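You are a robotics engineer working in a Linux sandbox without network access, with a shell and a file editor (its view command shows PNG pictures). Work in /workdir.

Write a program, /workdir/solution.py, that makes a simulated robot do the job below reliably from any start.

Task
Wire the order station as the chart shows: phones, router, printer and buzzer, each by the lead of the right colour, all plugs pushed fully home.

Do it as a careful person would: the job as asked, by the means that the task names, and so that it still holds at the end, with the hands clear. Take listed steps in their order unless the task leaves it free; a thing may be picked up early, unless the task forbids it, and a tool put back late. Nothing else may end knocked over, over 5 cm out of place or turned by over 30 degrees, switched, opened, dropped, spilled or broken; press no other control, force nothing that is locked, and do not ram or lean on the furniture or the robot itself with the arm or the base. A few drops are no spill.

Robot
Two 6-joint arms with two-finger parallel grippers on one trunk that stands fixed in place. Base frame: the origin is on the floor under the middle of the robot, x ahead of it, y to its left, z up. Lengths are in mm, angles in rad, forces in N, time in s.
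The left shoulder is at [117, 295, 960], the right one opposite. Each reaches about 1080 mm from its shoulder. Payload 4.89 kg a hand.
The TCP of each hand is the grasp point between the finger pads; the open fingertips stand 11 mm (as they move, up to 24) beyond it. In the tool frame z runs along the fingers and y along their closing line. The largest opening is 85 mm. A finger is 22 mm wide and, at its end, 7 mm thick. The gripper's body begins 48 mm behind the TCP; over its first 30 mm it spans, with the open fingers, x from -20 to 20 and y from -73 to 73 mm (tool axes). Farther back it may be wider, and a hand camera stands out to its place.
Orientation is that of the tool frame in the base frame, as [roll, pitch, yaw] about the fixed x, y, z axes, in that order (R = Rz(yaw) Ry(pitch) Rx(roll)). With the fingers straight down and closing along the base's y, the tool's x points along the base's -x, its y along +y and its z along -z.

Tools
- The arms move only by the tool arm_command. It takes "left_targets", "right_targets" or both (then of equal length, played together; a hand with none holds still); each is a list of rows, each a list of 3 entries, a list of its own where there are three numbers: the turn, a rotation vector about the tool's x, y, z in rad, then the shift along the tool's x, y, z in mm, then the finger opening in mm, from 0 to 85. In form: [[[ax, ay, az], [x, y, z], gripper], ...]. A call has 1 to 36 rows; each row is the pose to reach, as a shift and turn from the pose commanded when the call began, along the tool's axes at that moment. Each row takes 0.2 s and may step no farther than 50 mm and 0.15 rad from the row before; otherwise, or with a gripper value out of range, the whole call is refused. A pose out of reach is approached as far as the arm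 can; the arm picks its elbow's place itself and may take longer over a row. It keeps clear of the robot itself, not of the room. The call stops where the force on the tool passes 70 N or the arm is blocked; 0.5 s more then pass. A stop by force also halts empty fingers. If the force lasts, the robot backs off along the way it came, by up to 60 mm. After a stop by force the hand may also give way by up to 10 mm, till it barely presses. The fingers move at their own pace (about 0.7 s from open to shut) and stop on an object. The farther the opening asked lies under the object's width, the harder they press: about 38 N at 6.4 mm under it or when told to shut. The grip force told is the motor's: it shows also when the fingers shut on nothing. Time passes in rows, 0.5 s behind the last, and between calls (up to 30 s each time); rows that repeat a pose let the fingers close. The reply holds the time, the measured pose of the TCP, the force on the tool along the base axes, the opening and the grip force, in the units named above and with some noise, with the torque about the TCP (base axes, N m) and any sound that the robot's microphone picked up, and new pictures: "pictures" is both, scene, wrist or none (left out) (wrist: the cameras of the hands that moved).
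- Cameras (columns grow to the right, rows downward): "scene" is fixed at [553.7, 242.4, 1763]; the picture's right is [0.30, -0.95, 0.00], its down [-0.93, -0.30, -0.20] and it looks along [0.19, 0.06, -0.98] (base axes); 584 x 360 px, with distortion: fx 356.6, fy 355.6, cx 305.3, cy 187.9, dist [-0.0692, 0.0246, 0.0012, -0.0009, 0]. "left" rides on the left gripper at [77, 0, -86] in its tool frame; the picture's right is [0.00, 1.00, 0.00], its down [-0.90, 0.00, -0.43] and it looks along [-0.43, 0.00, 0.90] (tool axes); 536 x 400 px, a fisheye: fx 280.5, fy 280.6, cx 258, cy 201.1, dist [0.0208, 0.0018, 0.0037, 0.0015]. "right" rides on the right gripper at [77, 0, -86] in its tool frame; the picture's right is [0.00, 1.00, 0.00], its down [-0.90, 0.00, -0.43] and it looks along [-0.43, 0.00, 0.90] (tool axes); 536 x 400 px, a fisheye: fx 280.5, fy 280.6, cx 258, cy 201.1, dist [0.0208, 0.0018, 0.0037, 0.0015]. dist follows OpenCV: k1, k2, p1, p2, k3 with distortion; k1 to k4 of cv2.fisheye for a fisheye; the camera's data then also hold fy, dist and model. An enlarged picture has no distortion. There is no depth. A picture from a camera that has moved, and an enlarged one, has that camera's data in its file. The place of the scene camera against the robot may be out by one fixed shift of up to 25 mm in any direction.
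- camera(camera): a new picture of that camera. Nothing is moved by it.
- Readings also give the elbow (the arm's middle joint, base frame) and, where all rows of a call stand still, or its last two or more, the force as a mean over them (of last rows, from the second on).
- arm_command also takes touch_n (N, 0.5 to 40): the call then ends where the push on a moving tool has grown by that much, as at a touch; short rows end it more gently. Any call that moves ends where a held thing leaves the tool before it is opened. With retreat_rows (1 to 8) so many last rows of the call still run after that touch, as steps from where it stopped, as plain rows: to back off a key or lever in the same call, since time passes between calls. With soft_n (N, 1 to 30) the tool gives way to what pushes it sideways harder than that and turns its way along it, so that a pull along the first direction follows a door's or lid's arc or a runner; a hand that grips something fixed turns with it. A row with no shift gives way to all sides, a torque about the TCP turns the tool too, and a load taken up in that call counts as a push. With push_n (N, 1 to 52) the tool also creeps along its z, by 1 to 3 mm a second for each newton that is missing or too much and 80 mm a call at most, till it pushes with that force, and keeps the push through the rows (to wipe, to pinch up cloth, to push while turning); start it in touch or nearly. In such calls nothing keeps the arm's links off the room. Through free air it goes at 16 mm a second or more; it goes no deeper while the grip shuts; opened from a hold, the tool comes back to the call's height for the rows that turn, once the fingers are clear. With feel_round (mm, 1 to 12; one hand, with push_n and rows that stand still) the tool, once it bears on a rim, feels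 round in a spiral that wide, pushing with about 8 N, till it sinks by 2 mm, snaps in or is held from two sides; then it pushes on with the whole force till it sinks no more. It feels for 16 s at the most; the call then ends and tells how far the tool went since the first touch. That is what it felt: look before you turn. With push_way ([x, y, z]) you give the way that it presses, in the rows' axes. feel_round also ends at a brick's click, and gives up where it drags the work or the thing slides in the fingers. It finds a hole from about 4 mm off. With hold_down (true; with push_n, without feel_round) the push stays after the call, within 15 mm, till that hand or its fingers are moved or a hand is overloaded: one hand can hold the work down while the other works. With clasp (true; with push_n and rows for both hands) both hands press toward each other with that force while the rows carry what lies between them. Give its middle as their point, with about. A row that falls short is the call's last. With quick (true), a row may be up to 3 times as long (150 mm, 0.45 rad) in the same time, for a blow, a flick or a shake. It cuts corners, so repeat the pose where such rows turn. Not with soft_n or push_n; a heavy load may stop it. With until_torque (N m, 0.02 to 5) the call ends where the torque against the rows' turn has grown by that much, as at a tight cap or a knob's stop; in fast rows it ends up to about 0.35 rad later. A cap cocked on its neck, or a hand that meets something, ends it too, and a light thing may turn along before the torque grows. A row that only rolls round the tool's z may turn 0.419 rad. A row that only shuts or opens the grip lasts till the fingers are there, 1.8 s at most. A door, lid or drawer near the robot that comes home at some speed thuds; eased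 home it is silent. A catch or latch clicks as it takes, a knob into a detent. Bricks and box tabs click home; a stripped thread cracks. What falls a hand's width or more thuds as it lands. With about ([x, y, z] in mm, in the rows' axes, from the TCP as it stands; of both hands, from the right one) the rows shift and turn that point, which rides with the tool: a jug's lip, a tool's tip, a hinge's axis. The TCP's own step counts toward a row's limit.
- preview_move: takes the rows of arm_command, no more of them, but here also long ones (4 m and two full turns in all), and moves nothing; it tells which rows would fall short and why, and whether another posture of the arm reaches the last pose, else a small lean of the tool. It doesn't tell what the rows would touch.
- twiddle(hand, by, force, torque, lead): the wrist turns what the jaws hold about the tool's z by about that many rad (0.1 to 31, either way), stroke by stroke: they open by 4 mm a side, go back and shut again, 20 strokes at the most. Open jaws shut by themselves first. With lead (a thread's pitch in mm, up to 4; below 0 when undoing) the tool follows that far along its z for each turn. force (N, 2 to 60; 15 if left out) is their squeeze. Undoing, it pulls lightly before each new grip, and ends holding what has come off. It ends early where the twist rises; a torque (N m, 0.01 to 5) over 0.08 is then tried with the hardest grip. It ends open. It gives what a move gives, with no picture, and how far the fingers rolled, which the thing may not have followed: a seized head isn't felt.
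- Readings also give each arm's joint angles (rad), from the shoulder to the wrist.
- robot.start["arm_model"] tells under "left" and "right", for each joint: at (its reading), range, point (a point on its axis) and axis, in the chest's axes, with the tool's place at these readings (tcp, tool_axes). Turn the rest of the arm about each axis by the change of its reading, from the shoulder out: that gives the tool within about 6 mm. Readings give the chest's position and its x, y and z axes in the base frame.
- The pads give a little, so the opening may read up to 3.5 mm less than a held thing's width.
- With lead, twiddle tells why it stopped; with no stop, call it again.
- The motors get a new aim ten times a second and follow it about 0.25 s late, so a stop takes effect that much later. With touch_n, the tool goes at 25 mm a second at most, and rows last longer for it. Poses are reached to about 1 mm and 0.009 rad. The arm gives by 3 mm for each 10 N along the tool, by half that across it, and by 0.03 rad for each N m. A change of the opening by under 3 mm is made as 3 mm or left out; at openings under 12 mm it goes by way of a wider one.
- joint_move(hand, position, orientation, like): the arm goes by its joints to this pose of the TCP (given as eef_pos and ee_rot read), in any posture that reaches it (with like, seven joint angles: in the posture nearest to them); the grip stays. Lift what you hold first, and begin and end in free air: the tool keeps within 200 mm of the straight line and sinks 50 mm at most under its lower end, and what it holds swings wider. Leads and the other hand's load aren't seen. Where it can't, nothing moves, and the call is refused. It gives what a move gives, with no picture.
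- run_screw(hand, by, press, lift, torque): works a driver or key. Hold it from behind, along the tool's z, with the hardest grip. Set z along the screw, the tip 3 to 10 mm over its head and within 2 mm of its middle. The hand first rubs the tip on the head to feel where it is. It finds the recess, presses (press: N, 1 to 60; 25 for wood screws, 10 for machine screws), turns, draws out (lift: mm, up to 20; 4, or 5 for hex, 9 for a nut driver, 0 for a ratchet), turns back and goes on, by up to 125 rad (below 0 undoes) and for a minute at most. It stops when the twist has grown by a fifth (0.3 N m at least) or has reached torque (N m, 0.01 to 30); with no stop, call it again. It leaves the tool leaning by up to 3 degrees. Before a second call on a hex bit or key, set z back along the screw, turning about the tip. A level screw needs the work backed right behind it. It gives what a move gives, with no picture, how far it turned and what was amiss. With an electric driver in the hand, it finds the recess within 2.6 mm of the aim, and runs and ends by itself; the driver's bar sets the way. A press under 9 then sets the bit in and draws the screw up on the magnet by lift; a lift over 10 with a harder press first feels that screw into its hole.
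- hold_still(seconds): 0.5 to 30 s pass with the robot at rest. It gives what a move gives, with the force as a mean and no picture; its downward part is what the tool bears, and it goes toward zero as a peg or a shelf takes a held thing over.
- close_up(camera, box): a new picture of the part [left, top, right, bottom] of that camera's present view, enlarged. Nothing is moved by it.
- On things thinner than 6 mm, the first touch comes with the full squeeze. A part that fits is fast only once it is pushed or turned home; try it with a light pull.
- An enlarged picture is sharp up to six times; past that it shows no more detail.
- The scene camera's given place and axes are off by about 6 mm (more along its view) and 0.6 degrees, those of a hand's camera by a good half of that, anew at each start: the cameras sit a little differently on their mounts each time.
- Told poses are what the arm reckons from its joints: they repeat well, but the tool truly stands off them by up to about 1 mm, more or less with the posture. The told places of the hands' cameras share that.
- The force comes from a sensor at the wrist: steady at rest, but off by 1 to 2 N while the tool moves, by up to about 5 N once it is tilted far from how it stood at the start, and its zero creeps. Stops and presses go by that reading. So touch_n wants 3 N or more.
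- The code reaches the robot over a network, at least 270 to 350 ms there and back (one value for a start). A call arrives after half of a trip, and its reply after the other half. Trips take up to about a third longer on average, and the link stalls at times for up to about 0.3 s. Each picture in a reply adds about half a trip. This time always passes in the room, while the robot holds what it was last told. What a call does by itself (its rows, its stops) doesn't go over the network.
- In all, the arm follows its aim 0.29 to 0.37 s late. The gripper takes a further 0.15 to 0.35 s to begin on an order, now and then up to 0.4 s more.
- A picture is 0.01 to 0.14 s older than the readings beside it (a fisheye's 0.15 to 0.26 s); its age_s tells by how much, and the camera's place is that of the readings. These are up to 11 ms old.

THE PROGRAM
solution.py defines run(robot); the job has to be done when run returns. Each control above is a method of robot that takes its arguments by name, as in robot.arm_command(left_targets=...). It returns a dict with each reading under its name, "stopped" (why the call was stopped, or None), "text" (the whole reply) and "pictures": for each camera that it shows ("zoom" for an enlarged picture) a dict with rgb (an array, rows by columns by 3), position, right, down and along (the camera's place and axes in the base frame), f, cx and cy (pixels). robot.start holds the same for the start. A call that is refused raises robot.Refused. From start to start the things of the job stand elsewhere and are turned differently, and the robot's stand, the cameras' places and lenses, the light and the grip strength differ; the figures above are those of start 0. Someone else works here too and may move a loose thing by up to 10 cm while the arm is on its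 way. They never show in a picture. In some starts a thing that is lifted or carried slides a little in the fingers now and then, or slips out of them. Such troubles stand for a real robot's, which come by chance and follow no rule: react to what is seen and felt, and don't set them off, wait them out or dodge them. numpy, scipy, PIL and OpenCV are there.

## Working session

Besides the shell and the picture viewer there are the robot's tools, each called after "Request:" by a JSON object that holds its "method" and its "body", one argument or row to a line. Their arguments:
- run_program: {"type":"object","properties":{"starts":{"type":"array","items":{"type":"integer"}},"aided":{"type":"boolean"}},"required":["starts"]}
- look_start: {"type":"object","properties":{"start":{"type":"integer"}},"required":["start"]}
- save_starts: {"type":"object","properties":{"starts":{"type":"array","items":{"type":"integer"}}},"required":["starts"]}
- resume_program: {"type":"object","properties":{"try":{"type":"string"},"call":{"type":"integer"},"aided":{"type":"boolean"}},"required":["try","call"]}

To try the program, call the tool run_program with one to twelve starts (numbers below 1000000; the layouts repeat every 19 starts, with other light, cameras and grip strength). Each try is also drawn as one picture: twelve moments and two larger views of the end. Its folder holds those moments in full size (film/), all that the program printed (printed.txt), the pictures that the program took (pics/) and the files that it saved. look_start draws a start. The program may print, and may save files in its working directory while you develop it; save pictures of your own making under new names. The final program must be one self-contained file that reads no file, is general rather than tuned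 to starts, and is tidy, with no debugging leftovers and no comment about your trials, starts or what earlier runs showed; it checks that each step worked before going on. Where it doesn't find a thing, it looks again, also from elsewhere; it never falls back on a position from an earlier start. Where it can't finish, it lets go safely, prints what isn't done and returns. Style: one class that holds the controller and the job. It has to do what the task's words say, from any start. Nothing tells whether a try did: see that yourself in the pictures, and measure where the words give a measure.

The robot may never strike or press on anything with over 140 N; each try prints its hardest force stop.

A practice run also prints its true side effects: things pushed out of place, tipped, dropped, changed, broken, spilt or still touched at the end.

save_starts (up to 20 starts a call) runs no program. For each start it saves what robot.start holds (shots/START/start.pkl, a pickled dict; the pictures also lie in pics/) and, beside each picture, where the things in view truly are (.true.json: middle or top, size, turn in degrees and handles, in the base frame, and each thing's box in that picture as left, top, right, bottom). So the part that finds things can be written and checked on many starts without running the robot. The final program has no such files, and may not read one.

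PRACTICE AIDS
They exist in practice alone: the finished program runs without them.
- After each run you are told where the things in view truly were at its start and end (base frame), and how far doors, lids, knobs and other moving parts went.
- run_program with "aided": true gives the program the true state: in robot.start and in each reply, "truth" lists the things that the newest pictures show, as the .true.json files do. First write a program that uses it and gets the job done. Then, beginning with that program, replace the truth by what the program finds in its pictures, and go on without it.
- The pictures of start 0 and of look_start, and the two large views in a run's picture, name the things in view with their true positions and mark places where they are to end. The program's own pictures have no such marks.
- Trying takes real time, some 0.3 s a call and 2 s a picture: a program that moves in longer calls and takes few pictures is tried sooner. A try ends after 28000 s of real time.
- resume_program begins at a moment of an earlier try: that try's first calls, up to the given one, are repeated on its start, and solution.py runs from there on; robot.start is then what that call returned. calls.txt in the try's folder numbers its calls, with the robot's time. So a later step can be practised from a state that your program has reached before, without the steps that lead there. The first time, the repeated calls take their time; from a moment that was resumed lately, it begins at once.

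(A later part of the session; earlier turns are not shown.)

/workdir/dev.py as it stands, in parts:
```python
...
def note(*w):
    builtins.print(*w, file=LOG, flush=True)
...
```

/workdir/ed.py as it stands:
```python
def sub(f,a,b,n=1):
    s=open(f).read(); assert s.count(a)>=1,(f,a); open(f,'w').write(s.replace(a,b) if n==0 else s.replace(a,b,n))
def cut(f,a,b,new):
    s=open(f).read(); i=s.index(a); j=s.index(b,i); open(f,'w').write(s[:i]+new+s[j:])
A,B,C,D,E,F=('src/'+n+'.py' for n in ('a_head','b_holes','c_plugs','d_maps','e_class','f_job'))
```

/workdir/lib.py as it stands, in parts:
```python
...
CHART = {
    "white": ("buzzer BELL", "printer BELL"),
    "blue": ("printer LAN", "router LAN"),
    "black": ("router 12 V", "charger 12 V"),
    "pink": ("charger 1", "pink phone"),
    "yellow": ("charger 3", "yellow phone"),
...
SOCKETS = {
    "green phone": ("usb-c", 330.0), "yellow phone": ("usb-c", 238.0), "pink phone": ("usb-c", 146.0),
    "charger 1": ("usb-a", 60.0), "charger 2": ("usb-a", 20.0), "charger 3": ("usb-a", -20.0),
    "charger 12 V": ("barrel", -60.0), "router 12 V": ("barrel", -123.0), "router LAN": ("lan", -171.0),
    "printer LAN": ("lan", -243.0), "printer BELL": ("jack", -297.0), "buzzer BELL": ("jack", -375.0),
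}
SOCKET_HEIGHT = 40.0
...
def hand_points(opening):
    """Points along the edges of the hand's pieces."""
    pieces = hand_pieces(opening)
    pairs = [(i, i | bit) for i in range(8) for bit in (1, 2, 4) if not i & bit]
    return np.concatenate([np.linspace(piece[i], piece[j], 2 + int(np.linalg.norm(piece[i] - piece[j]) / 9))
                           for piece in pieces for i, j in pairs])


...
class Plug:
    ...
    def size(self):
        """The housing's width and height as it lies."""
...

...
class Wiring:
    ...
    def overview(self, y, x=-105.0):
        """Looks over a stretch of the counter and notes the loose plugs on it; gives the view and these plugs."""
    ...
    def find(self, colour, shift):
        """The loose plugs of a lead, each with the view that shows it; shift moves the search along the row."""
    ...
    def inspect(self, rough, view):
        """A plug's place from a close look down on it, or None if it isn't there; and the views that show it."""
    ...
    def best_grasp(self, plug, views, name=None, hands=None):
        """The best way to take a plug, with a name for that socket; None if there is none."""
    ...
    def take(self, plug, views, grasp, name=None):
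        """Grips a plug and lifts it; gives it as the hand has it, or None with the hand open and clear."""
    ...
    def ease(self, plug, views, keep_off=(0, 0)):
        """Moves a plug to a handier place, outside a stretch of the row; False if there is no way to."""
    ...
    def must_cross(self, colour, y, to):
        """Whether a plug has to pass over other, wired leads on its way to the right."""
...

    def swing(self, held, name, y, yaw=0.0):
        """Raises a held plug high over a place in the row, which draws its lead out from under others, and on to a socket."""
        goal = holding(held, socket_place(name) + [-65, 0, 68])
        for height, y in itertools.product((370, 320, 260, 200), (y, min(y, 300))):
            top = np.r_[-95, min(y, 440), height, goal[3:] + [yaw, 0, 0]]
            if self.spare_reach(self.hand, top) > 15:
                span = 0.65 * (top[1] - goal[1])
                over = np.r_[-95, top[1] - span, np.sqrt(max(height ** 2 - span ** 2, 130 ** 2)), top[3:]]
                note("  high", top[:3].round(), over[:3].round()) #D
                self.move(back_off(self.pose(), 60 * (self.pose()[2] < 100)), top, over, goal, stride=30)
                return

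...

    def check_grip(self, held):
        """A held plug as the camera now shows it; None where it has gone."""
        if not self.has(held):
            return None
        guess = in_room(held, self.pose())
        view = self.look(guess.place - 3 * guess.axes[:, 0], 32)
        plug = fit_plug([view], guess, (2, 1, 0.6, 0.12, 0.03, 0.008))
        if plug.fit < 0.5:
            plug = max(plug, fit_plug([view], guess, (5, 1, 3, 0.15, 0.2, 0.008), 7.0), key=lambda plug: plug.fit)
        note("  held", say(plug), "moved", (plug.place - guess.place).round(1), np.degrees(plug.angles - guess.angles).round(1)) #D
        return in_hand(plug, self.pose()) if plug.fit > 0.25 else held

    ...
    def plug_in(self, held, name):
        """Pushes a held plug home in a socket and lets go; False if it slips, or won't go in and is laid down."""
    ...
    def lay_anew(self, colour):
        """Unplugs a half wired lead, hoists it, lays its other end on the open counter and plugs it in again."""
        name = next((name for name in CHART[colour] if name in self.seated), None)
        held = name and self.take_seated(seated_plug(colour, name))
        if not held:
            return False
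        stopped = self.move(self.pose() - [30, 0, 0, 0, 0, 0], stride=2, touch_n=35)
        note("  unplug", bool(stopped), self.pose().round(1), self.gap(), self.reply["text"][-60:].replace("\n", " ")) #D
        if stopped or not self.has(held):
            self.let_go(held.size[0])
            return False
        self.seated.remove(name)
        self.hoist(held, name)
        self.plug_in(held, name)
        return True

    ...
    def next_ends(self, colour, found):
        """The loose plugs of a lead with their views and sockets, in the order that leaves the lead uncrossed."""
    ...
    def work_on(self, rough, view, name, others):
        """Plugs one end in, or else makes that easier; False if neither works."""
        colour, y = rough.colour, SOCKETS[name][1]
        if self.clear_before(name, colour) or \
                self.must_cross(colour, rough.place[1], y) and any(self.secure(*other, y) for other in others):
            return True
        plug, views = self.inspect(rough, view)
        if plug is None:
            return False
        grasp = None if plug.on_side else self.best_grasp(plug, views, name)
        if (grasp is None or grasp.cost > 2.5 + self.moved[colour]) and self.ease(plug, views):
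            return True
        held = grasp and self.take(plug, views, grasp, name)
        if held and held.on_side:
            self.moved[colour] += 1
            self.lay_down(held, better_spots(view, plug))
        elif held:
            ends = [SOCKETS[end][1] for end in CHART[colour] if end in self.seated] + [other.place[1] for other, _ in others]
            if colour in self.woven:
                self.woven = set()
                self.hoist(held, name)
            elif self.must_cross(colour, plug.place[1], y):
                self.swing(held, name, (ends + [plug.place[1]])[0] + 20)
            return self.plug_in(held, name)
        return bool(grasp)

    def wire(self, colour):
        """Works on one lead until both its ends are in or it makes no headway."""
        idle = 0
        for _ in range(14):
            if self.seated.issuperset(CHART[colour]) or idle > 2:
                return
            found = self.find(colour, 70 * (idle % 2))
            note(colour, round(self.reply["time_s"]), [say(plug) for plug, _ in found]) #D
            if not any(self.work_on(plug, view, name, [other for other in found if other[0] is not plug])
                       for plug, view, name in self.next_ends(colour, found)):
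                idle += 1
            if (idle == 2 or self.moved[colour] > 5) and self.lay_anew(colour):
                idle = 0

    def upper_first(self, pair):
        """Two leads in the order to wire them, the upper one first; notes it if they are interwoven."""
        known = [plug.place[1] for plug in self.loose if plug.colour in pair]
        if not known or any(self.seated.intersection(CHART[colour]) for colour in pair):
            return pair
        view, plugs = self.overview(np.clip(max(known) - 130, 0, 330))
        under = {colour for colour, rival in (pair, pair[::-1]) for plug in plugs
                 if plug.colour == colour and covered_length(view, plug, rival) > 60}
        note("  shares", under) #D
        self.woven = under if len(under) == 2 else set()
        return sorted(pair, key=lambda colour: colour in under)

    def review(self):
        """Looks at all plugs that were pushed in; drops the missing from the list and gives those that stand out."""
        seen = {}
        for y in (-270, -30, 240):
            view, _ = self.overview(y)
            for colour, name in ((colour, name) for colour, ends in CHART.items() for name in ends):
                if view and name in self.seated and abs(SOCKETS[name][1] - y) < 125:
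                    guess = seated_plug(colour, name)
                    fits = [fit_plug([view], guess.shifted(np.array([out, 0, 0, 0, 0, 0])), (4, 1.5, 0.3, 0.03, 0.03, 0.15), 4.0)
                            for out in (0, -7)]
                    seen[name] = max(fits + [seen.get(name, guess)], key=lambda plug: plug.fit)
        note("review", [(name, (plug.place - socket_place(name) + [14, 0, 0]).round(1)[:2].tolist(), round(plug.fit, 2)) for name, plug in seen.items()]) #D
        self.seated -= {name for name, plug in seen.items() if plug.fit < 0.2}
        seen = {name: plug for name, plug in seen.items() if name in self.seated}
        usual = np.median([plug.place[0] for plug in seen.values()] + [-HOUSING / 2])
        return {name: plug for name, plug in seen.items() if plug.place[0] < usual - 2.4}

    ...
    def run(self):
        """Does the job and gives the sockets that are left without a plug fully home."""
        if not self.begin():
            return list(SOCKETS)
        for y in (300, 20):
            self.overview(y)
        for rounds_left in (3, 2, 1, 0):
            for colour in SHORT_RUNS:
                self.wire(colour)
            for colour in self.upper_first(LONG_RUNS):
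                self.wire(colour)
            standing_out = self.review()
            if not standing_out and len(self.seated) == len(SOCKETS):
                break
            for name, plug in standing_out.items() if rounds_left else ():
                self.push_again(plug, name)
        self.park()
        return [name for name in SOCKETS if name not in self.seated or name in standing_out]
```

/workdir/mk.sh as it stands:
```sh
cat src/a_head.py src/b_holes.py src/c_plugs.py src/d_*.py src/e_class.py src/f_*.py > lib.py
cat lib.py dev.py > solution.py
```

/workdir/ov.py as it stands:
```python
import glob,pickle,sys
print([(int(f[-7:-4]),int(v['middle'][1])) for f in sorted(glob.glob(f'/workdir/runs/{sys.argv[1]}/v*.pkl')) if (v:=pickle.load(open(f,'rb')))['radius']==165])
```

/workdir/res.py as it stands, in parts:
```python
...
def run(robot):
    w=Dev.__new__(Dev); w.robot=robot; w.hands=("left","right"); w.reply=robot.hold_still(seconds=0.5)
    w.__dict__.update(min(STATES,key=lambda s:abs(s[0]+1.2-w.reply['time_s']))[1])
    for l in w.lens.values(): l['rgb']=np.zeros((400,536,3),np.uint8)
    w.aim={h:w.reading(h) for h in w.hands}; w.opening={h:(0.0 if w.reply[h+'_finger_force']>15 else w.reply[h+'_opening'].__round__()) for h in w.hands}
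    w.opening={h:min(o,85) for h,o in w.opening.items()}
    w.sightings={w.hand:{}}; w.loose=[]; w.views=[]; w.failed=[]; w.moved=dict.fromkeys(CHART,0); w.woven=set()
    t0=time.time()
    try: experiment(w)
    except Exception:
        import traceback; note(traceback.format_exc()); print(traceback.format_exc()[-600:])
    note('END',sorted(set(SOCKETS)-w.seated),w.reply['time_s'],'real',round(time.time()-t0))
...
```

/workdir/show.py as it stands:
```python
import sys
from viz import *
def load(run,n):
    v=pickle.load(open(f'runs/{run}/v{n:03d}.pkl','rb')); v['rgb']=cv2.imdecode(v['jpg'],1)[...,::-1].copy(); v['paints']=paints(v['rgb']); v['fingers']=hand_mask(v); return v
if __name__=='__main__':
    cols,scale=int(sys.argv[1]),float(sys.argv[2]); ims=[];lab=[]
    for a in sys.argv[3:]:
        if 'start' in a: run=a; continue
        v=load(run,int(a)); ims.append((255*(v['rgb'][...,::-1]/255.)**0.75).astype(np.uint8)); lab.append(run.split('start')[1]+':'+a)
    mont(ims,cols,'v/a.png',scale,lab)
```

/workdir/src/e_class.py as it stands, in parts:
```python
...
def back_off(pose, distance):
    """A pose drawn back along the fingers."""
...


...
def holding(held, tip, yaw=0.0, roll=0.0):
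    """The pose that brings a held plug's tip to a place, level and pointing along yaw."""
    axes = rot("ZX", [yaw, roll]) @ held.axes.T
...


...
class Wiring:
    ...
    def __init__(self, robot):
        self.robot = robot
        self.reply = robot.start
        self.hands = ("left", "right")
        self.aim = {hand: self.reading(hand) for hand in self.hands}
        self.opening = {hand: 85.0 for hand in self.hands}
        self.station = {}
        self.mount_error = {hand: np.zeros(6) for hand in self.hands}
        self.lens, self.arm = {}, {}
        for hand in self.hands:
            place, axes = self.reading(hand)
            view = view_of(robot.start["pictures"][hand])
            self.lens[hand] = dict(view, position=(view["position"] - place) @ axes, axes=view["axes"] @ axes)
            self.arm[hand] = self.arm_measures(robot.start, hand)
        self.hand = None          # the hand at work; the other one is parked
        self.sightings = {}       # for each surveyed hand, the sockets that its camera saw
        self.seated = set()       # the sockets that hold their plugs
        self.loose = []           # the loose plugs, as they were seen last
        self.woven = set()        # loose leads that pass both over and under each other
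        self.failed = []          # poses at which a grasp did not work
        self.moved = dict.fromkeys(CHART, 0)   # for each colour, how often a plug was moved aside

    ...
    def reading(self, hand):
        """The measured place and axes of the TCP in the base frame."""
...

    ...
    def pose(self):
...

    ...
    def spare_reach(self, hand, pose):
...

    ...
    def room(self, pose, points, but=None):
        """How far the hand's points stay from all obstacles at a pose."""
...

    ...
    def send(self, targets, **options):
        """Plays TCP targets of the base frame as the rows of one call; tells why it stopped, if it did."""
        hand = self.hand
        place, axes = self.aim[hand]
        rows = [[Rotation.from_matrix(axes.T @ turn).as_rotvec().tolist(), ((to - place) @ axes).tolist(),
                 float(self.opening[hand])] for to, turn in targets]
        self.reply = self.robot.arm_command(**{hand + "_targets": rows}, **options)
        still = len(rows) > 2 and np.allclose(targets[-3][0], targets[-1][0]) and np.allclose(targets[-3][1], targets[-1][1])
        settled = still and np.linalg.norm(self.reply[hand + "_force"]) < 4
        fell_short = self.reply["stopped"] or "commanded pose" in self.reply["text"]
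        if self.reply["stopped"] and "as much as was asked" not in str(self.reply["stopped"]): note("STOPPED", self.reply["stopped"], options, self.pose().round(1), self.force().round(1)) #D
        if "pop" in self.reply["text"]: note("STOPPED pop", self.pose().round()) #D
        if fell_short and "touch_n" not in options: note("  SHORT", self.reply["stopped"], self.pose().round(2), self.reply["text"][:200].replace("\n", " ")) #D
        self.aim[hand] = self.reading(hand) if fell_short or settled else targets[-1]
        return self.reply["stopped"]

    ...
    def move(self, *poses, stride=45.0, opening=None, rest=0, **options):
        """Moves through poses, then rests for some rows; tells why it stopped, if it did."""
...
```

View /workdir/v/a.png

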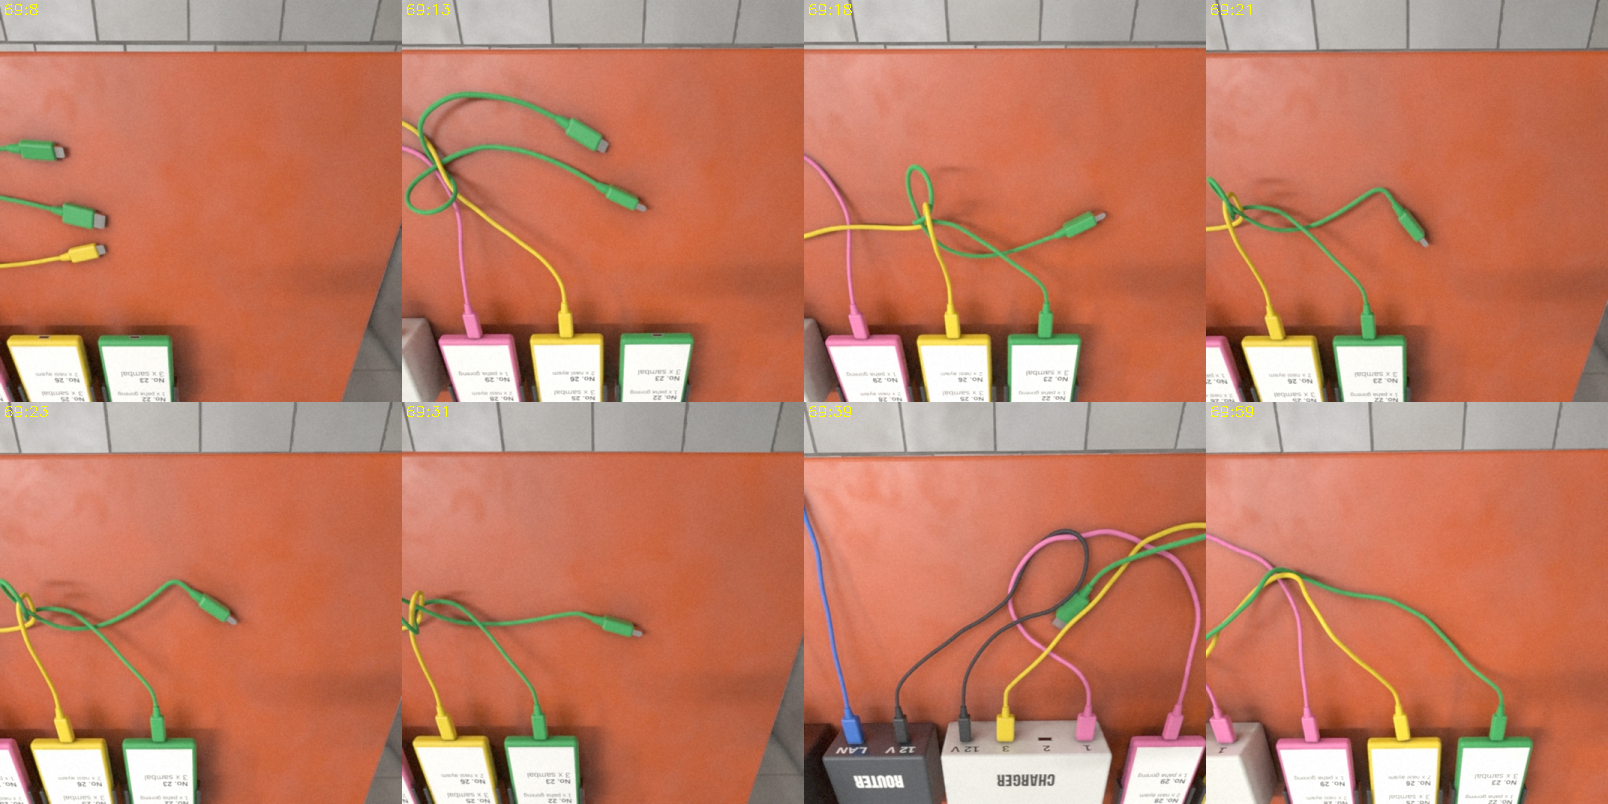

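```bash
cd /workdir && cat > p1.py <<'EOF'
from ed import *
sub(F,'''        note("  shares", under) #D
        self.woven = under if len(under) == 2 else set()
''','''        note("  shares", under) #D
''')
sub(F,'the upper one first; notes it if they are interwoven.','the upper one first where they lie across each other.')
sub(F,'''            if colour in self.woven:
                self.woven = set()
                self.hoist(held, name)
            elif self.must_cross(colour, plug.place[1], y):
                self.swing(held, name, (ends + [plug.place[1]])[0] + 20)
''','''            if self.must_cross(colour, plug.place[1], y):
                self.swing(held, (ends + [plug.place[1]])[0] + 20, y)
''')
sub(E,'''        self.woven = set()        # loose leads that pass both over and under each other
''','''        self.popped = False       # whether a plug was heard to come out since the last review
        self.missed = 0           # how many tries in a row failed to take a plug
''')
sub(E,'''        self.aim[hand] = self.reading(hand) if fell_short''','''        self.popped |= "pop" in self.reply["text"]
        self.aim[hand] = self.reading(hand) if fell_short''')
cut(F,'    def swing','    def check_grip','''    def swing(self, held, start, end, yaw=0.0):
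        """Raises a held plug high over a place in the row, which draws its lead from under others, and down at another."""
        goal = holding(held, np.array([-65, end, SOCKET_HEIGHT + 68]))
        for height, y in itertools.product((370, 320, 260, 200), (min(start, 440), min(start, 300))):
            top = np.r_[-95, y, height, goal[3:] + [yaw, 0, 0]]
            if self.spare_reach(self.hand, top) > 15:
                span = 0.65 * (y - goal[1])
                over = np.r_[-95, y - span, np.sqrt(max(height ** 2 - span ** 2, 130 ** 2)), top[3:]]
                note("  high", top[:3].round(), over[:3].round()) #D
                self.move(back_off(self.pose(), 60 * (self.pose()[2] < 100)), top, over, goal, stride=30)
                return

    def hoist(self, held, name):
        """Hoists a held plug till its whole lead hangs, and lays the other end down to the left of a socket."""
        y, points = SOCKETS[name][1], hand_points(held.size[0])
        tops = [np.r_[-100, min(y + 350, 430) - less, height, yaw, 0, tilt] for height in (540, 490, 440)
                for less in (0, 60) for yaw in (-1.3, -0.8, -0.3) for tilt in (0.3, 0.7, 1.1)]
        top = next((top for top in tops if self.spare_reach(self.hand, top) > 15 and self.room(top, points) > 28), None)
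        note("  hoist", top) #D
        if top is not None:
            self.move(self.pose() + [-20, 0, 70, 0, 0, 0], top, stride=20, rest=10)
            self.swing(held, top[1] - 110, min(y, top[1] - 340), -1.2)

''')
sub(F,'''        self.seated.remove(name)
''','''        self.seated.remove(name)
        self.popped = False
''')
sub(F,'''        grasp = None if plug.on_side else self.best_grasp(plug, views, name)
        if (grasp is None or grasp.cost > 2.5 + self.moved[colour]) and self.ease(plug, views):
            return True
        held = grasp and self.take(plug, views, grasp, name)
''','''        grasp = None if plug.on_side else self.best_grasp(plug, views, name)
        if (grasp is None or grasp.cost > 2.5 + self.moved[colour] or self.missed > 1) and self.ease(plug, views):
            self.missed = 0
            return True
        held = grasp and self.take(plug, views, grasp, name)
        self.missed = 0 if held else self.missed + bool(grasp)
''')
sub(F,'''            if self.seated.issuperset(CHART[colour]) or idle > 2:
''','''            if self.popped:
                self.review()
            if self.seated.issuperset(CHART[colour]) or idle > 2:
''')
sub(F,'''        seen = {}
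        for y in (-270''','''        seen, self.popped = {}, False
        for y in (-270''')
sub(F,'''            if not standing_out and len(self.seated) == len(SOCKETS):''','''            if not standing_out and len(self.seated) == len(SOCKETS) and not self.popped:''')
sub('res.py','w.woven=set()','w.popped=False; w.missed=0')
EOF
python3 p1.py; cat > e6.py <<'EOF'
def experiment(w):
    w.opening[w.hand]=85
    for c in ('yellow','green'):
        found=w.find(c,0)
        plug,view,name=next(e for e in w.next_ends(c,found) if 'phone' in e[2])
        plug,views=w.inspect(plug,view)
        held=w.take(plug,views,w.best_grasp(plug,views,name),name)
        w.hoist(held,name); w.plug_in(held,name)
        w.overview(250)
        w.wire(c)
    w.review()
EOF
python3 lg2.py 018_start73 | tail -8; python3 res.py e6.py 018_start73 48; grep -h "pop" runs/018_start69/calls.txt | head -3; grep -o "[^.]*pop[^.]*" runs/015_start34/log.txt | head -3
```

```text
41 pin usb-c(-92,83,4;99°.87) usb-a(-49,90,5;99°.85) G0.24 G0.07 g held0.79,[2,-1,0],[0,0,0] OK
46 pin usb-a(-44,97,5;26°.82) G0.0 G0.0 g OK
51 yel usb-c(-178,294,5;54°.88) usb-a(-143,267,5;53°.81) G0.42 G0.33 g high OK
56 yel usb-c(-163,291,4;88°.88) G0.24 G0.08 g OK
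61 gre usb-c(-95,353,4;79°.71) usb-a(-52,345,5;80°.66) G0.48 G0.0 g high OK
66 gre usb-c(-97,356,4;70°.72) G0.82 G0.24 g OK
73 review router 12 V:1.7,-1.0/0.33
END [] 563.8 real 908 cpu 43
018_start73 call 163 time 356.4
0]] heard: pop
0]] heard: pop
```

```bash
cd /workdir && python3 res.py e6.py 018_start73 51
```

```text
018_start73 call 178 time 385.6
```

Request:
{"method": "resume_program", "body": {
  "try": "018_start73",
  "call": 178
}}

```text
start 73: the program ran to its end; ended at 501 s after 50 calls; force stops 0; side effects: none; picture: runs/022_start73/film.png
truly, at the start (base frame, mm): green lead middle [717.0, 569.0, 742.0]; green plug middle [763.0, 690.0, 745.0], turned -11.0 degrees; green plug middle [719.0, 697.0, 744.0], turned -11.0 degrees; yellow lead middle [579.0, 524.0, 734.0]; yellow plug middle [672.0, 612.0, 745.0], turned -37.0 degrees; yellow plug middle [636.0, 638.0, 744.0], turned -37.0 degrees; pink lead middle [764.0, 306.0, 742.0]; pink plug middle [766.0, 435.0, 745.0], turned 9.0 degrees; pink plug middle [722.0, 427.0, 744.0], turned 9.0 degrees; black lead middle [673.0, 314.0, 742.0]; black plug middle [686.0, 442.0, 746.0], turned 4.0 degrees; black plug middle [642.0, 439.0, 746.0], turned 4.0 degrees; blue lead middle [702.0, 20.0, 742.0]; blue plug middle [755.0, 139.0, 746.0], turned -15.0 degrees; blue plug middle [713.0, 150.0, 746.0], turned -15.0 degrees; white lead middle [630.0, -5.0, 742.0]
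truly, at the end (base frame, mm): green lead middle [717.0, 569.0, 742.0]; green plug middle [763.0, 690.0, 745.0], turned -11.0 degrees; green plug middle [719.0, 697.0, 744.0], turned -11.0 degrees; yellow lead middle [713.0, 462.0, 765.0]; yellow plug middle [800.0, 325.0, 780.0], turned -90.0 degrees; yellow plug middle [799.0, 583.0, 780.0], turned -90.0 degrees; pink lead middle [677.0, 453.0, 756.0]; pink plug middle [800.0, 405.0, 780.0], turned -90.0 degrees; pink plug middle [799.0, 491.0, 780.0], turned -90.0 degrees; black lead middle [676.0, 247.0, 757.0]; black plug middle [801.0, 222.0, 779.0], turned -90.0 degrees; black plug middle [801.0, 285.0, 779.0], turned -90.0 degrees; blue lead middle [677.0, 127.0, 757.0]; blue plug middle [802.0, 102.0, 780.0], turned -90.0 degrees; blue plug middle [802.0, 174.0, 780.0], turned -90.0 degrees; white lead middle [676.0, 13.0, 759.0]
Traceback (most recent call last):
  File "solution.py", line 1481, in run
    try: experiment(w)
         ~~~~~~~~~~^^^
  File "solution.py", line 1489, in experiment
    plug,view,name=next(e for e in w.next_ends(c,found) if 'phone' in e[2])
                   ~~~~^^^^^^^^^^^^^^^^^^^^^^^^^^^^^^^^^^^^^^^^^^^^^^^^^^^^
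StopIteration
```

```bash
cd /workdir && python3 lg2.py 022_start73; grep -E "hoist|high" runs/022_start73/log.txt; python3 ov.py 022_start73
```

```text
 G0.24 G0.08 g hoist high OK
8 yel usb-a(-185,322,5;149°.72) G0.0 G0.0 g high OK
Traceback most recent call last:
END [charger 2 green phone] 500.5 real 219
  hoist [-100.   430.   540.    -0.3    0.     0.7]
  high [-95. 320. 370.] [-95. 171. 338.]
  high [-95. 258. 370.] [-95.  77. 323.]
[(1, 109), (2, 329), (7, 250), (8, 321), (13, 349)]
```

```bash
cd /workdir && python3 show.py 3 0.8 022_start73 7 8 13
```

```text
(no output)
```

View /workdir/v/a.png

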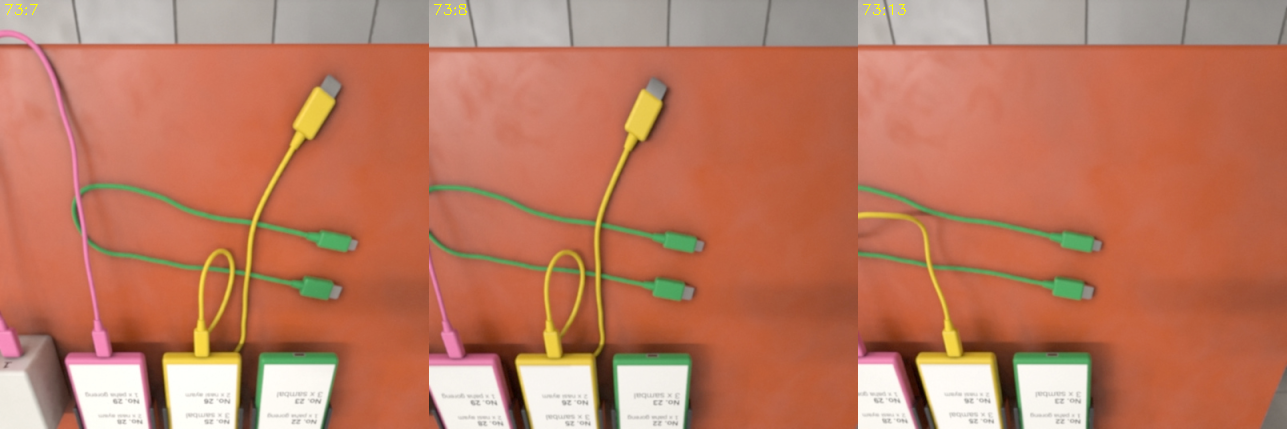

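```bash
cd /workdir && ls && cat mk.sh && wc -l src/*.py dev.py && cat dev.py
```

```text
__pycache__
base.py
ct.py
dev.py
e1.py
e2.py
e3.py
e4.py
e5.py
e6.py
ed.py
lay.py
lg.sh
lg2.py
lib.py
log.txt
mk.sh
mont.py
ov.py
p1.py
pics
res.py
runs
shots
show.py
solution.py
src
src_v1
src_v2
src_v3
start0
t.py
t2.py
t3.py
t_gh.py
t_sv.py
t_un.py
v
viz.py
cat src/a_head.py src/b_holes.py src/c_plugs.py src/d_*.py src/e_class.py src/f_*.py > lib.py
cat lib.py dev.py > solution.py
  167 src/a_head.py
   53 src/b_holes.py
  234 src/c_plugs.py
   97 src/d_maps.py
  322 src/e_class.py
  568 src/f_job.py
   28 dev.py
 1469 total


import os, pickle, time, builtins
np.set_printoptions(suppress=True, linewidth=200)
LOG = open('log.txt', 'w')
def note(*w):
    builtins.print(*w, file=LOG, flush=True)
def say(p):
    return f"{p.kind}{' SIDE' if p.on_side else ''} {p.place.round(1)} {np.degrees(p.angles).round(0)} {p.fit:.2f}"
class Dev(Wiring):
    n = 0
    def look(self, middle, radius):
        v = super().look(middle, radius)
        Dev.n += 1
        keep = {k: x for k, x in v.items() if k not in ('raw', 'paints', 'fingers', 'rgb')}
        keep['jpg'] = cv2.imencode('.jpg', v['rgb'][..., ::-1], [cv2.IMWRITE_JPEG_QUALITY, 97, cv2.IMWRITE_JPEG_SAMPLING_FACTOR, cv2.IMWRITE_JPEG_SAMPLING_FACTOR_444])[1]
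        state = dict(seated=set(self.seated), station=self.station, mount_error=self.mount_error, arm=self.arm, offset=getattr(self, 'offset', 0), lens={h: {k: x for k, x in l.items() if k != 'rgb'} for h, l in self.lens.items()})
        with open(f'v{Dev.n:03d}.pkl', 'wb') as f: pickle.dump(dict(keep, hand=self.hand, middle=middle, radius=radius, time=self.reply['time_s'], **state), f)
        LOG.write(f'[{Dev.n}]')
        return v

def run(robot):
    t0 = time.time(); w = Dev(robot); left = None
    try: left = w.run()
    except Exception:
        import traceback; note(traceback.format_exc()); print(traceback.format_exc()[-600:])
    note('END', left, w.reply['time_s'], 'real', round(time.time() - t0), 'cpu', round(time.process_time()))
    print('missing', left, 'real', round(time.time() - t0))
```

```bash
cd /workdir && cat src/a_head.py src/b_holes.py
```

```text
"""Wires the order station: six leads, twelve plugs, each pushed home and checked.

Lengths are in mm and angles in rad.  The job is planned in the station's frame: its origin lies
on the counter at the foot of the devices' fronts, x runs into the sockets, y along the row to
the left and z up.  A hand's pose is [x, y, z, yaw, lean, tilt], taken at the fingertips: yaw is
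the way a held plug points, lean a roll about that way, and tilt lays the hand back from it.
"""
import itertools
from dataclasses import dataclass, replace

import cv2
import numpy as np
from scipy.optimize import least_squares
from scipy.spatial.transform import Rotation

# The chart: each lead's colour, then the sockets of its right and its left end.
CHART = {
    "white": ("buzzer BELL", "printer BELL"),
    "blue": ("printer LAN", "router LAN"),
    "black": ("router 12 V", "charger 12 V"),
    "pink": ("charger 1", "pink phone"),
    "yellow": ("charger 3", "yellow phone"),
    "green": ("charger 2", "green phone"),
}
# The leads in the order of work; the long runs go across the others, so they come last.
SHORT_RUNS, LONG_RUNS = ("white", "blue", "black", "pink"), ("yellow", "green")
# Each socket's kind and its place along the row.
SOCKETS = {
    "green phone": ("usb-c", 330.0), "yellow phone": ("usb-c", 238.0), "pink phone": ("usb-c", 146.0),
    "charger 1": ("usb-a", 60.0), "charger 2": ("usb-a", 20.0), "charger 3": ("usb-a", -20.0),
    "charger 12 V": ("barrel", -60.0), "router 12 V": ("barrel", -123.0), "router LAN": ("lan", -171.0),
    "printer LAN": ("lan", -243.0), "printer BELL": ("jack", -297.0), "buzzer BELL": ("jack", -375.0),
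}
SOCKET_HEIGHT = 40.0
# Each kind: width and height of the housing; length, width and height of the pin; size of the hole.
KINDS = {
    "usb-a": dict(w=17.0, h=10.0, pin=(9.0, 12.0, 4.5), hole=(13.6, 5.9), round=False),
    "usb-c": dict(w=13.0, h=9.0, pin=(6.5, 8.3, 2.5), hole=(9.8, 3.8), round=False),
    "barrel": dict(w=12.0, h=12.0, pin=(9.0, 5.5, 5.5), hole=(6.8, 6.8), round=True),
    "lan": dict(w=15.0, h=12.0, pin=(11.8, 11.7, 8.0), hole=(13.1, 9.1), round=False),
    "jack": dict(w=11.0, h=11.0, pin=(13.4, 3.5, 3.5), hole=(4.6, 4.6), round=True),
}
HOUSING, BOOT, EDGE = 28.0, 10.0, 2.2   # a housing's length, its boot's length, the radius of its edges
CABLE = 4.6                             # a cable's thickness
FINGERTIP = 23.6                        # beyond the TCP, with the fingers nearly shut
COUNTER = 740.0                         # a counter's usual height; the search begins there
# The devices as boxes, each by its lowest and its highest corner.
DEVICES = [box for y in (330, 238, 146) for box in (((0, y - 36, 34), (150, y + 36, 46)),
                                                    ((28, y - 30, 0), (150, y + 30, 34)),
                                                    ((55, y - 43, 0), (100, y + 43, 52)))]
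DEVICES += [((0, -82, 0), (90, 82, 68)), ((0, -197, 0), (100, -97, 68)), ((85, -197, 0), (105, -97, 190)),
            ((0, -328, 0), (150, -212, 107)), ((30, -320, 0), (150, -220, 160)),
            ((0, -405, 0), (60, -345, 68)), ((8, -397, 0), (52, -353, 112)), ((135, -280, 0), (300, 200, 480))]
SURROUNDS = [((-600, 600, 0), (400, 900, 900)), ((-300, -900, 0), (400, -620, 300))]   # the wall, the high counter

TABLE, GREEN, YELLOW, PINK, BLUE, LIGHT, DARK, OTHER = range(8)
PAINT = dict(green=GREEN, yellow=YELLOW, pink=PINK, blue=BLUE, white=LIGHT, black=DARK)
# Level patches by which the station is known: paint, x from and to, y from and to, z.
PATCHES = [(paint, 124, 148, y - 34, y + 34, 44) for paint, y in ((GREEN, 330), (YELLOW, 238), (PINK, 146))]
PATCHES += [(LIGHT, 8, 118, y - 31, y + 31, 44) for y in (330, 238, 146)]
PATCHES += [(LIGHT, 2, 88, -80, 80, 66), (DARK, 2, 98, -195, -99, 66), (DARK, 2, 148, -326, -214, 105),
            (LIGHT, 1, 9, -403, -347, 66), (TABLE, -70, -6, -420, 380, 0), (TABLE, 0, 150, 420, 460, 0)]


def rot(axis, angle):
    return Rotation.from_euler(axis, angle).as_matrix()


def heading(yaw):
    return np.array([np.cos(yaw), np.sin(yaw), 0.0])


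def wrap(angle):
    return (angle + np.pi) % (2 * np.pi) - np.pi


def view_of(picture):
    """A picture with its camera's place and axes as arrays."""
    view = dict(picture)
    view["position"] = np.array(picture["position"], float)
    view["axes"] = np.array([picture[k] for k in ("right", "down", "along")], float)
    return view


def project(view, points):
    """The pixels at which points show; those behind the camera land far outside the picture."""
    x, y, z = np.moveaxis((np.asarray(points, float) - view["position"]) @ view["axes"].T, -1, 0)
    if view.get("model") == "fisheye":
        r = np.hypot(x, y) + 1e-9
        t = np.arctan2(r, z)
        scale = t * np.polyval([*view["dist"][::-1], 1.0], t * t) / r
        x, y = x * scale, y * scale
    else:
        x, y = (np.clip(v / np.maximum(z, 1e-3), -20, 20) for v in (x, y))
        if view.get("dist") is not None:
            k1, k2, p1, p2, k3 = view["dist"]
            r2 = np.minimum(x * x + y * y, 2.0)
            scale = np.polyval([k3, k2, k1, 1.0], r2)
            x, y = (x * scale + 2 * p1 * x * y + p2 * (r2 + 2 * x * x),
                    y * scale + 2 * p2 * x * y + p1 * (r2 + 2 * y * y))
    return np.stack([view["cx"] + view["f"] * x, view["cy"] + view.get("fy", view["f"]) * y], -1)


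def rays(view, pixels):
    """Unit directions through pixels of a picture without distortion."""
    flat = (np.asarray(pixels, float) - [view["cx"], view["cy"]]) / view["f"]
    way = np.concatenate([flat, np.ones_like(flat[..., :1])], -1) @ view["axes"]
    return way / np.linalg.norm(way, axis=-1, keepdims=True)


def sample(image, pixels, outside=0, smooth=True):
    """An image's values at a two-dimensional array of pixels."""
    pixels = pixels.astype(np.float32)
    return cv2.remap(image, pixels[..., 0], pixels[..., 1], cv2.INTER_LINEAR if smooth else cv2.INTER_NEAREST,
                     borderValue=outside)


def grid(*spans):
    """All combinations of the given values, one axis of the result for each of them."""
    return np.stack(np.meshgrid(*spans, indexing="ij"), -1).astype(float)


def paints(rgb):
    """Sorts each pixel into the counter's orange, a lead's colour, light, dark or none of these."""
    soft = cv2.GaussianBlur(rgb.astype(np.float32), (0, 0), 0.7)
    hue, sat, value = cv2.split(cv2.cvtColor(soft, cv2.COLOR_RGB2HSV))
    orange = ((hue < 28) | (hue > 357)) & (sat > 0.36)
    level = np.median(value[orange & (value > 50)]) if (orange & (value > 50)).mean() > 0.02 else 150.0
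    out = np.full(hue.shape, OTHER, np.uint8)
    out[orange] = TABLE
    out[(sat < 0.27) & (value > 0.62 * level)] = LIGHT
    out[value < level * np.interp(sat, [0.35, 0.7], [0.55, 0.3])] = DARK
    for paint, low, high, least in ((YELLOW, 31, 66, 0.5), (GREEN, 75, 175, 0.33), (BLUE, 200, 305, 0.35),
                                    (PINK, 305, 353, 0.3)):
        out[(hue > low) & (hue < high) & (sat > least) & (value > (0.4 if paint == PINK else 0.2) * level)] = paint
    return out


def locate_station(views):
    """The station's rough place [x, y, z, yaw] in the base frame, and how well it fits (0 to 1)."""
    labelled = [(view, paints(view["rgb"])) for view in views]

    def seen(paint, points):
        return sum(sample((label == paint).astype(np.float32), project(view, points)) for view, label in labelled)

    spots = [grid(np.linspace(x0 + 3, x1 - 3, 3), np.linspace(y0 + 3, y1 - 3, 5), z).reshape(-1, 3)
             for _, x0, x1, y0, y1, z in PATCHES]
    weights = [2.0 if patch[0] in (GREEN, YELLOW, PINK) else 1.0 for patch in PATCHES]
    cell, rim = 10.0, 52
    xs, ys = np.arange(-300, 1800, cell), np.arange(-1500, 1500, cell)
    maps = [np.sqrt(seen(patch[0], grid(xs, ys, COUNTER + patch[5])[:, :, 0])) for patch in PATCHES]
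    best = (-1.0, None)
    for yaw in np.arange(-1.4, 1.41, 0.035):
        score = 0.0
        for chart, points, weight in zip(maps, spots, weights):
            for i, j, _ in np.rint(points @ rot("z", yaw).T / cell).astype(int):
                score = score + weight * chart[rim + i:len(xs) - rim + i, rim + j:len(ys) - rim + j]
        i, j = np.unravel_index(score.argmax(), score.shape)
        best = max(best, (score[i, j], [xs[rim + i], ys[rim + j], COUNTER, yaw]))
    place = np.array(best[1])
    for step in (6.0, 4.0, 2.0):
        tries = place + grid(*[(-2, -1, 0, 1, 2)] * 4).reshape(-1, 4) * [step, step, step, step / 400]
        turns = rot("z", tries[:, 3])
        score = sum(weight * seen(patch[0], tries[:, None, :3] + points @ turns.transpose(0, 2, 1)).mean(1)
                    for patch, points, weight in zip(PATCHES, spots, weights))
        place = tries[score > score.max() - 0.1].mean(0)
    return place, score.max() / sum(weights) / len(views)


def socket_place(name):
    return np.array([0.0, SOCKETS[name][1], SOCKET_HEIGHT])


def hole_pattern(kind, res):
    """A filter that answers to a hole's light rim round its dark inside."""
    w, h = KINDS[kind]["hole"]
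    size = [2 * int((side / 2 + 0.9) * res) + 1 for side in (w, h)]
    a, b = ((np.arange(4 * n) - (4 * n - 1) / 2) / (4 * res) for n in size)
    if KINDS[kind]["round"]:
        depth = np.hypot(a[None], b[:, None]) - w / 2
    else:
        depth = np.maximum(abs(a[None]) - w / 2, abs(b[:, None]) - h / 2)
    rim, inside = (cv2.resize((abs(depth - mid) < 0.33).astype(np.float32), size, interpolation=cv2.INTER_AREA)
                   for mid in (0.33, -0.33))
    return rim / rim.sum() - inside / inside.sum()


def find_holes(view, names, search, play, res=6):
    """Where the named sockets show on the fronts, all shifted by up to search and each by play more; and how plainly."""
    reach = int((search + play + 9) * res)
    steps = np.arange(-reach, reach + 1) / res
    grey = np.log(view["rgb"][..., 1:].sum(2, dtype=np.float32) + 12)
    scores = []
    for name in names:
        pixels = project(view, socket_place(name) + grid(0, steps, steps)[0].transpose(1, 0, 2))
        score = cv2.filter2D(sample(grey, pixels, float(grey.mean())), -1, hole_pattern(SOCKETS[name][0], res))
        scores.append(cv2.GaussianBlur(score, (0, 0), 0.7))
    slack = 2 * int(play * res) + 1
    joint = sum(cv2.dilate(score, np.ones((slack, slack), np.uint8)) for score in scores)
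    joint[np.maximum(abs(steps)[None], abs(steps)[:, None]) > search] = -np.inf
    row, column = np.argwhere(joint > joint.max() - 0.01).mean(0)
    near = np.maximum(abs(np.arange(len(steps)) - column)[None], abs(np.arange(len(steps)) - row)[:, None]) <= slack / 2 + 2
    found = {}
    for name, score in zip(names, scores):
        j, i = np.unravel_index(np.where(near, score, -np.inf).argmax(), score.shape)
        if score[j, i] > 0.25:
            shift = [np.clip((a - c) / (2 * (a + c) - 4 * b - 1e-9), -1, 1) / res
                     for a, b, c in (score[j, i - 1:i + 2], score[j - 1:j + 2, i])]
            found[name] = socket_place(name) + [0, steps[i] + shift[0], steps[j] + shift[1]]
    return found, joint.max()


def sight_holes(view, names, search):
    """The pixels of the named sockets, in a view whose place may be off by search in any direction."""
    tries = []
    for nearer in np.linspace(-1.3, 1.3, 7) * search if len(names) > 2 else (0,):
        shifted = dict(view, position=view["position"] + nearer * view["axes"][2])
        found, score = find_holes(shifted, names, search, 1 + search / 12)
        tries.append((score, {name: project(shifted, place) for name, place in found.items()}))
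    return max(tries, key=lambda item: item[0])[1]
```

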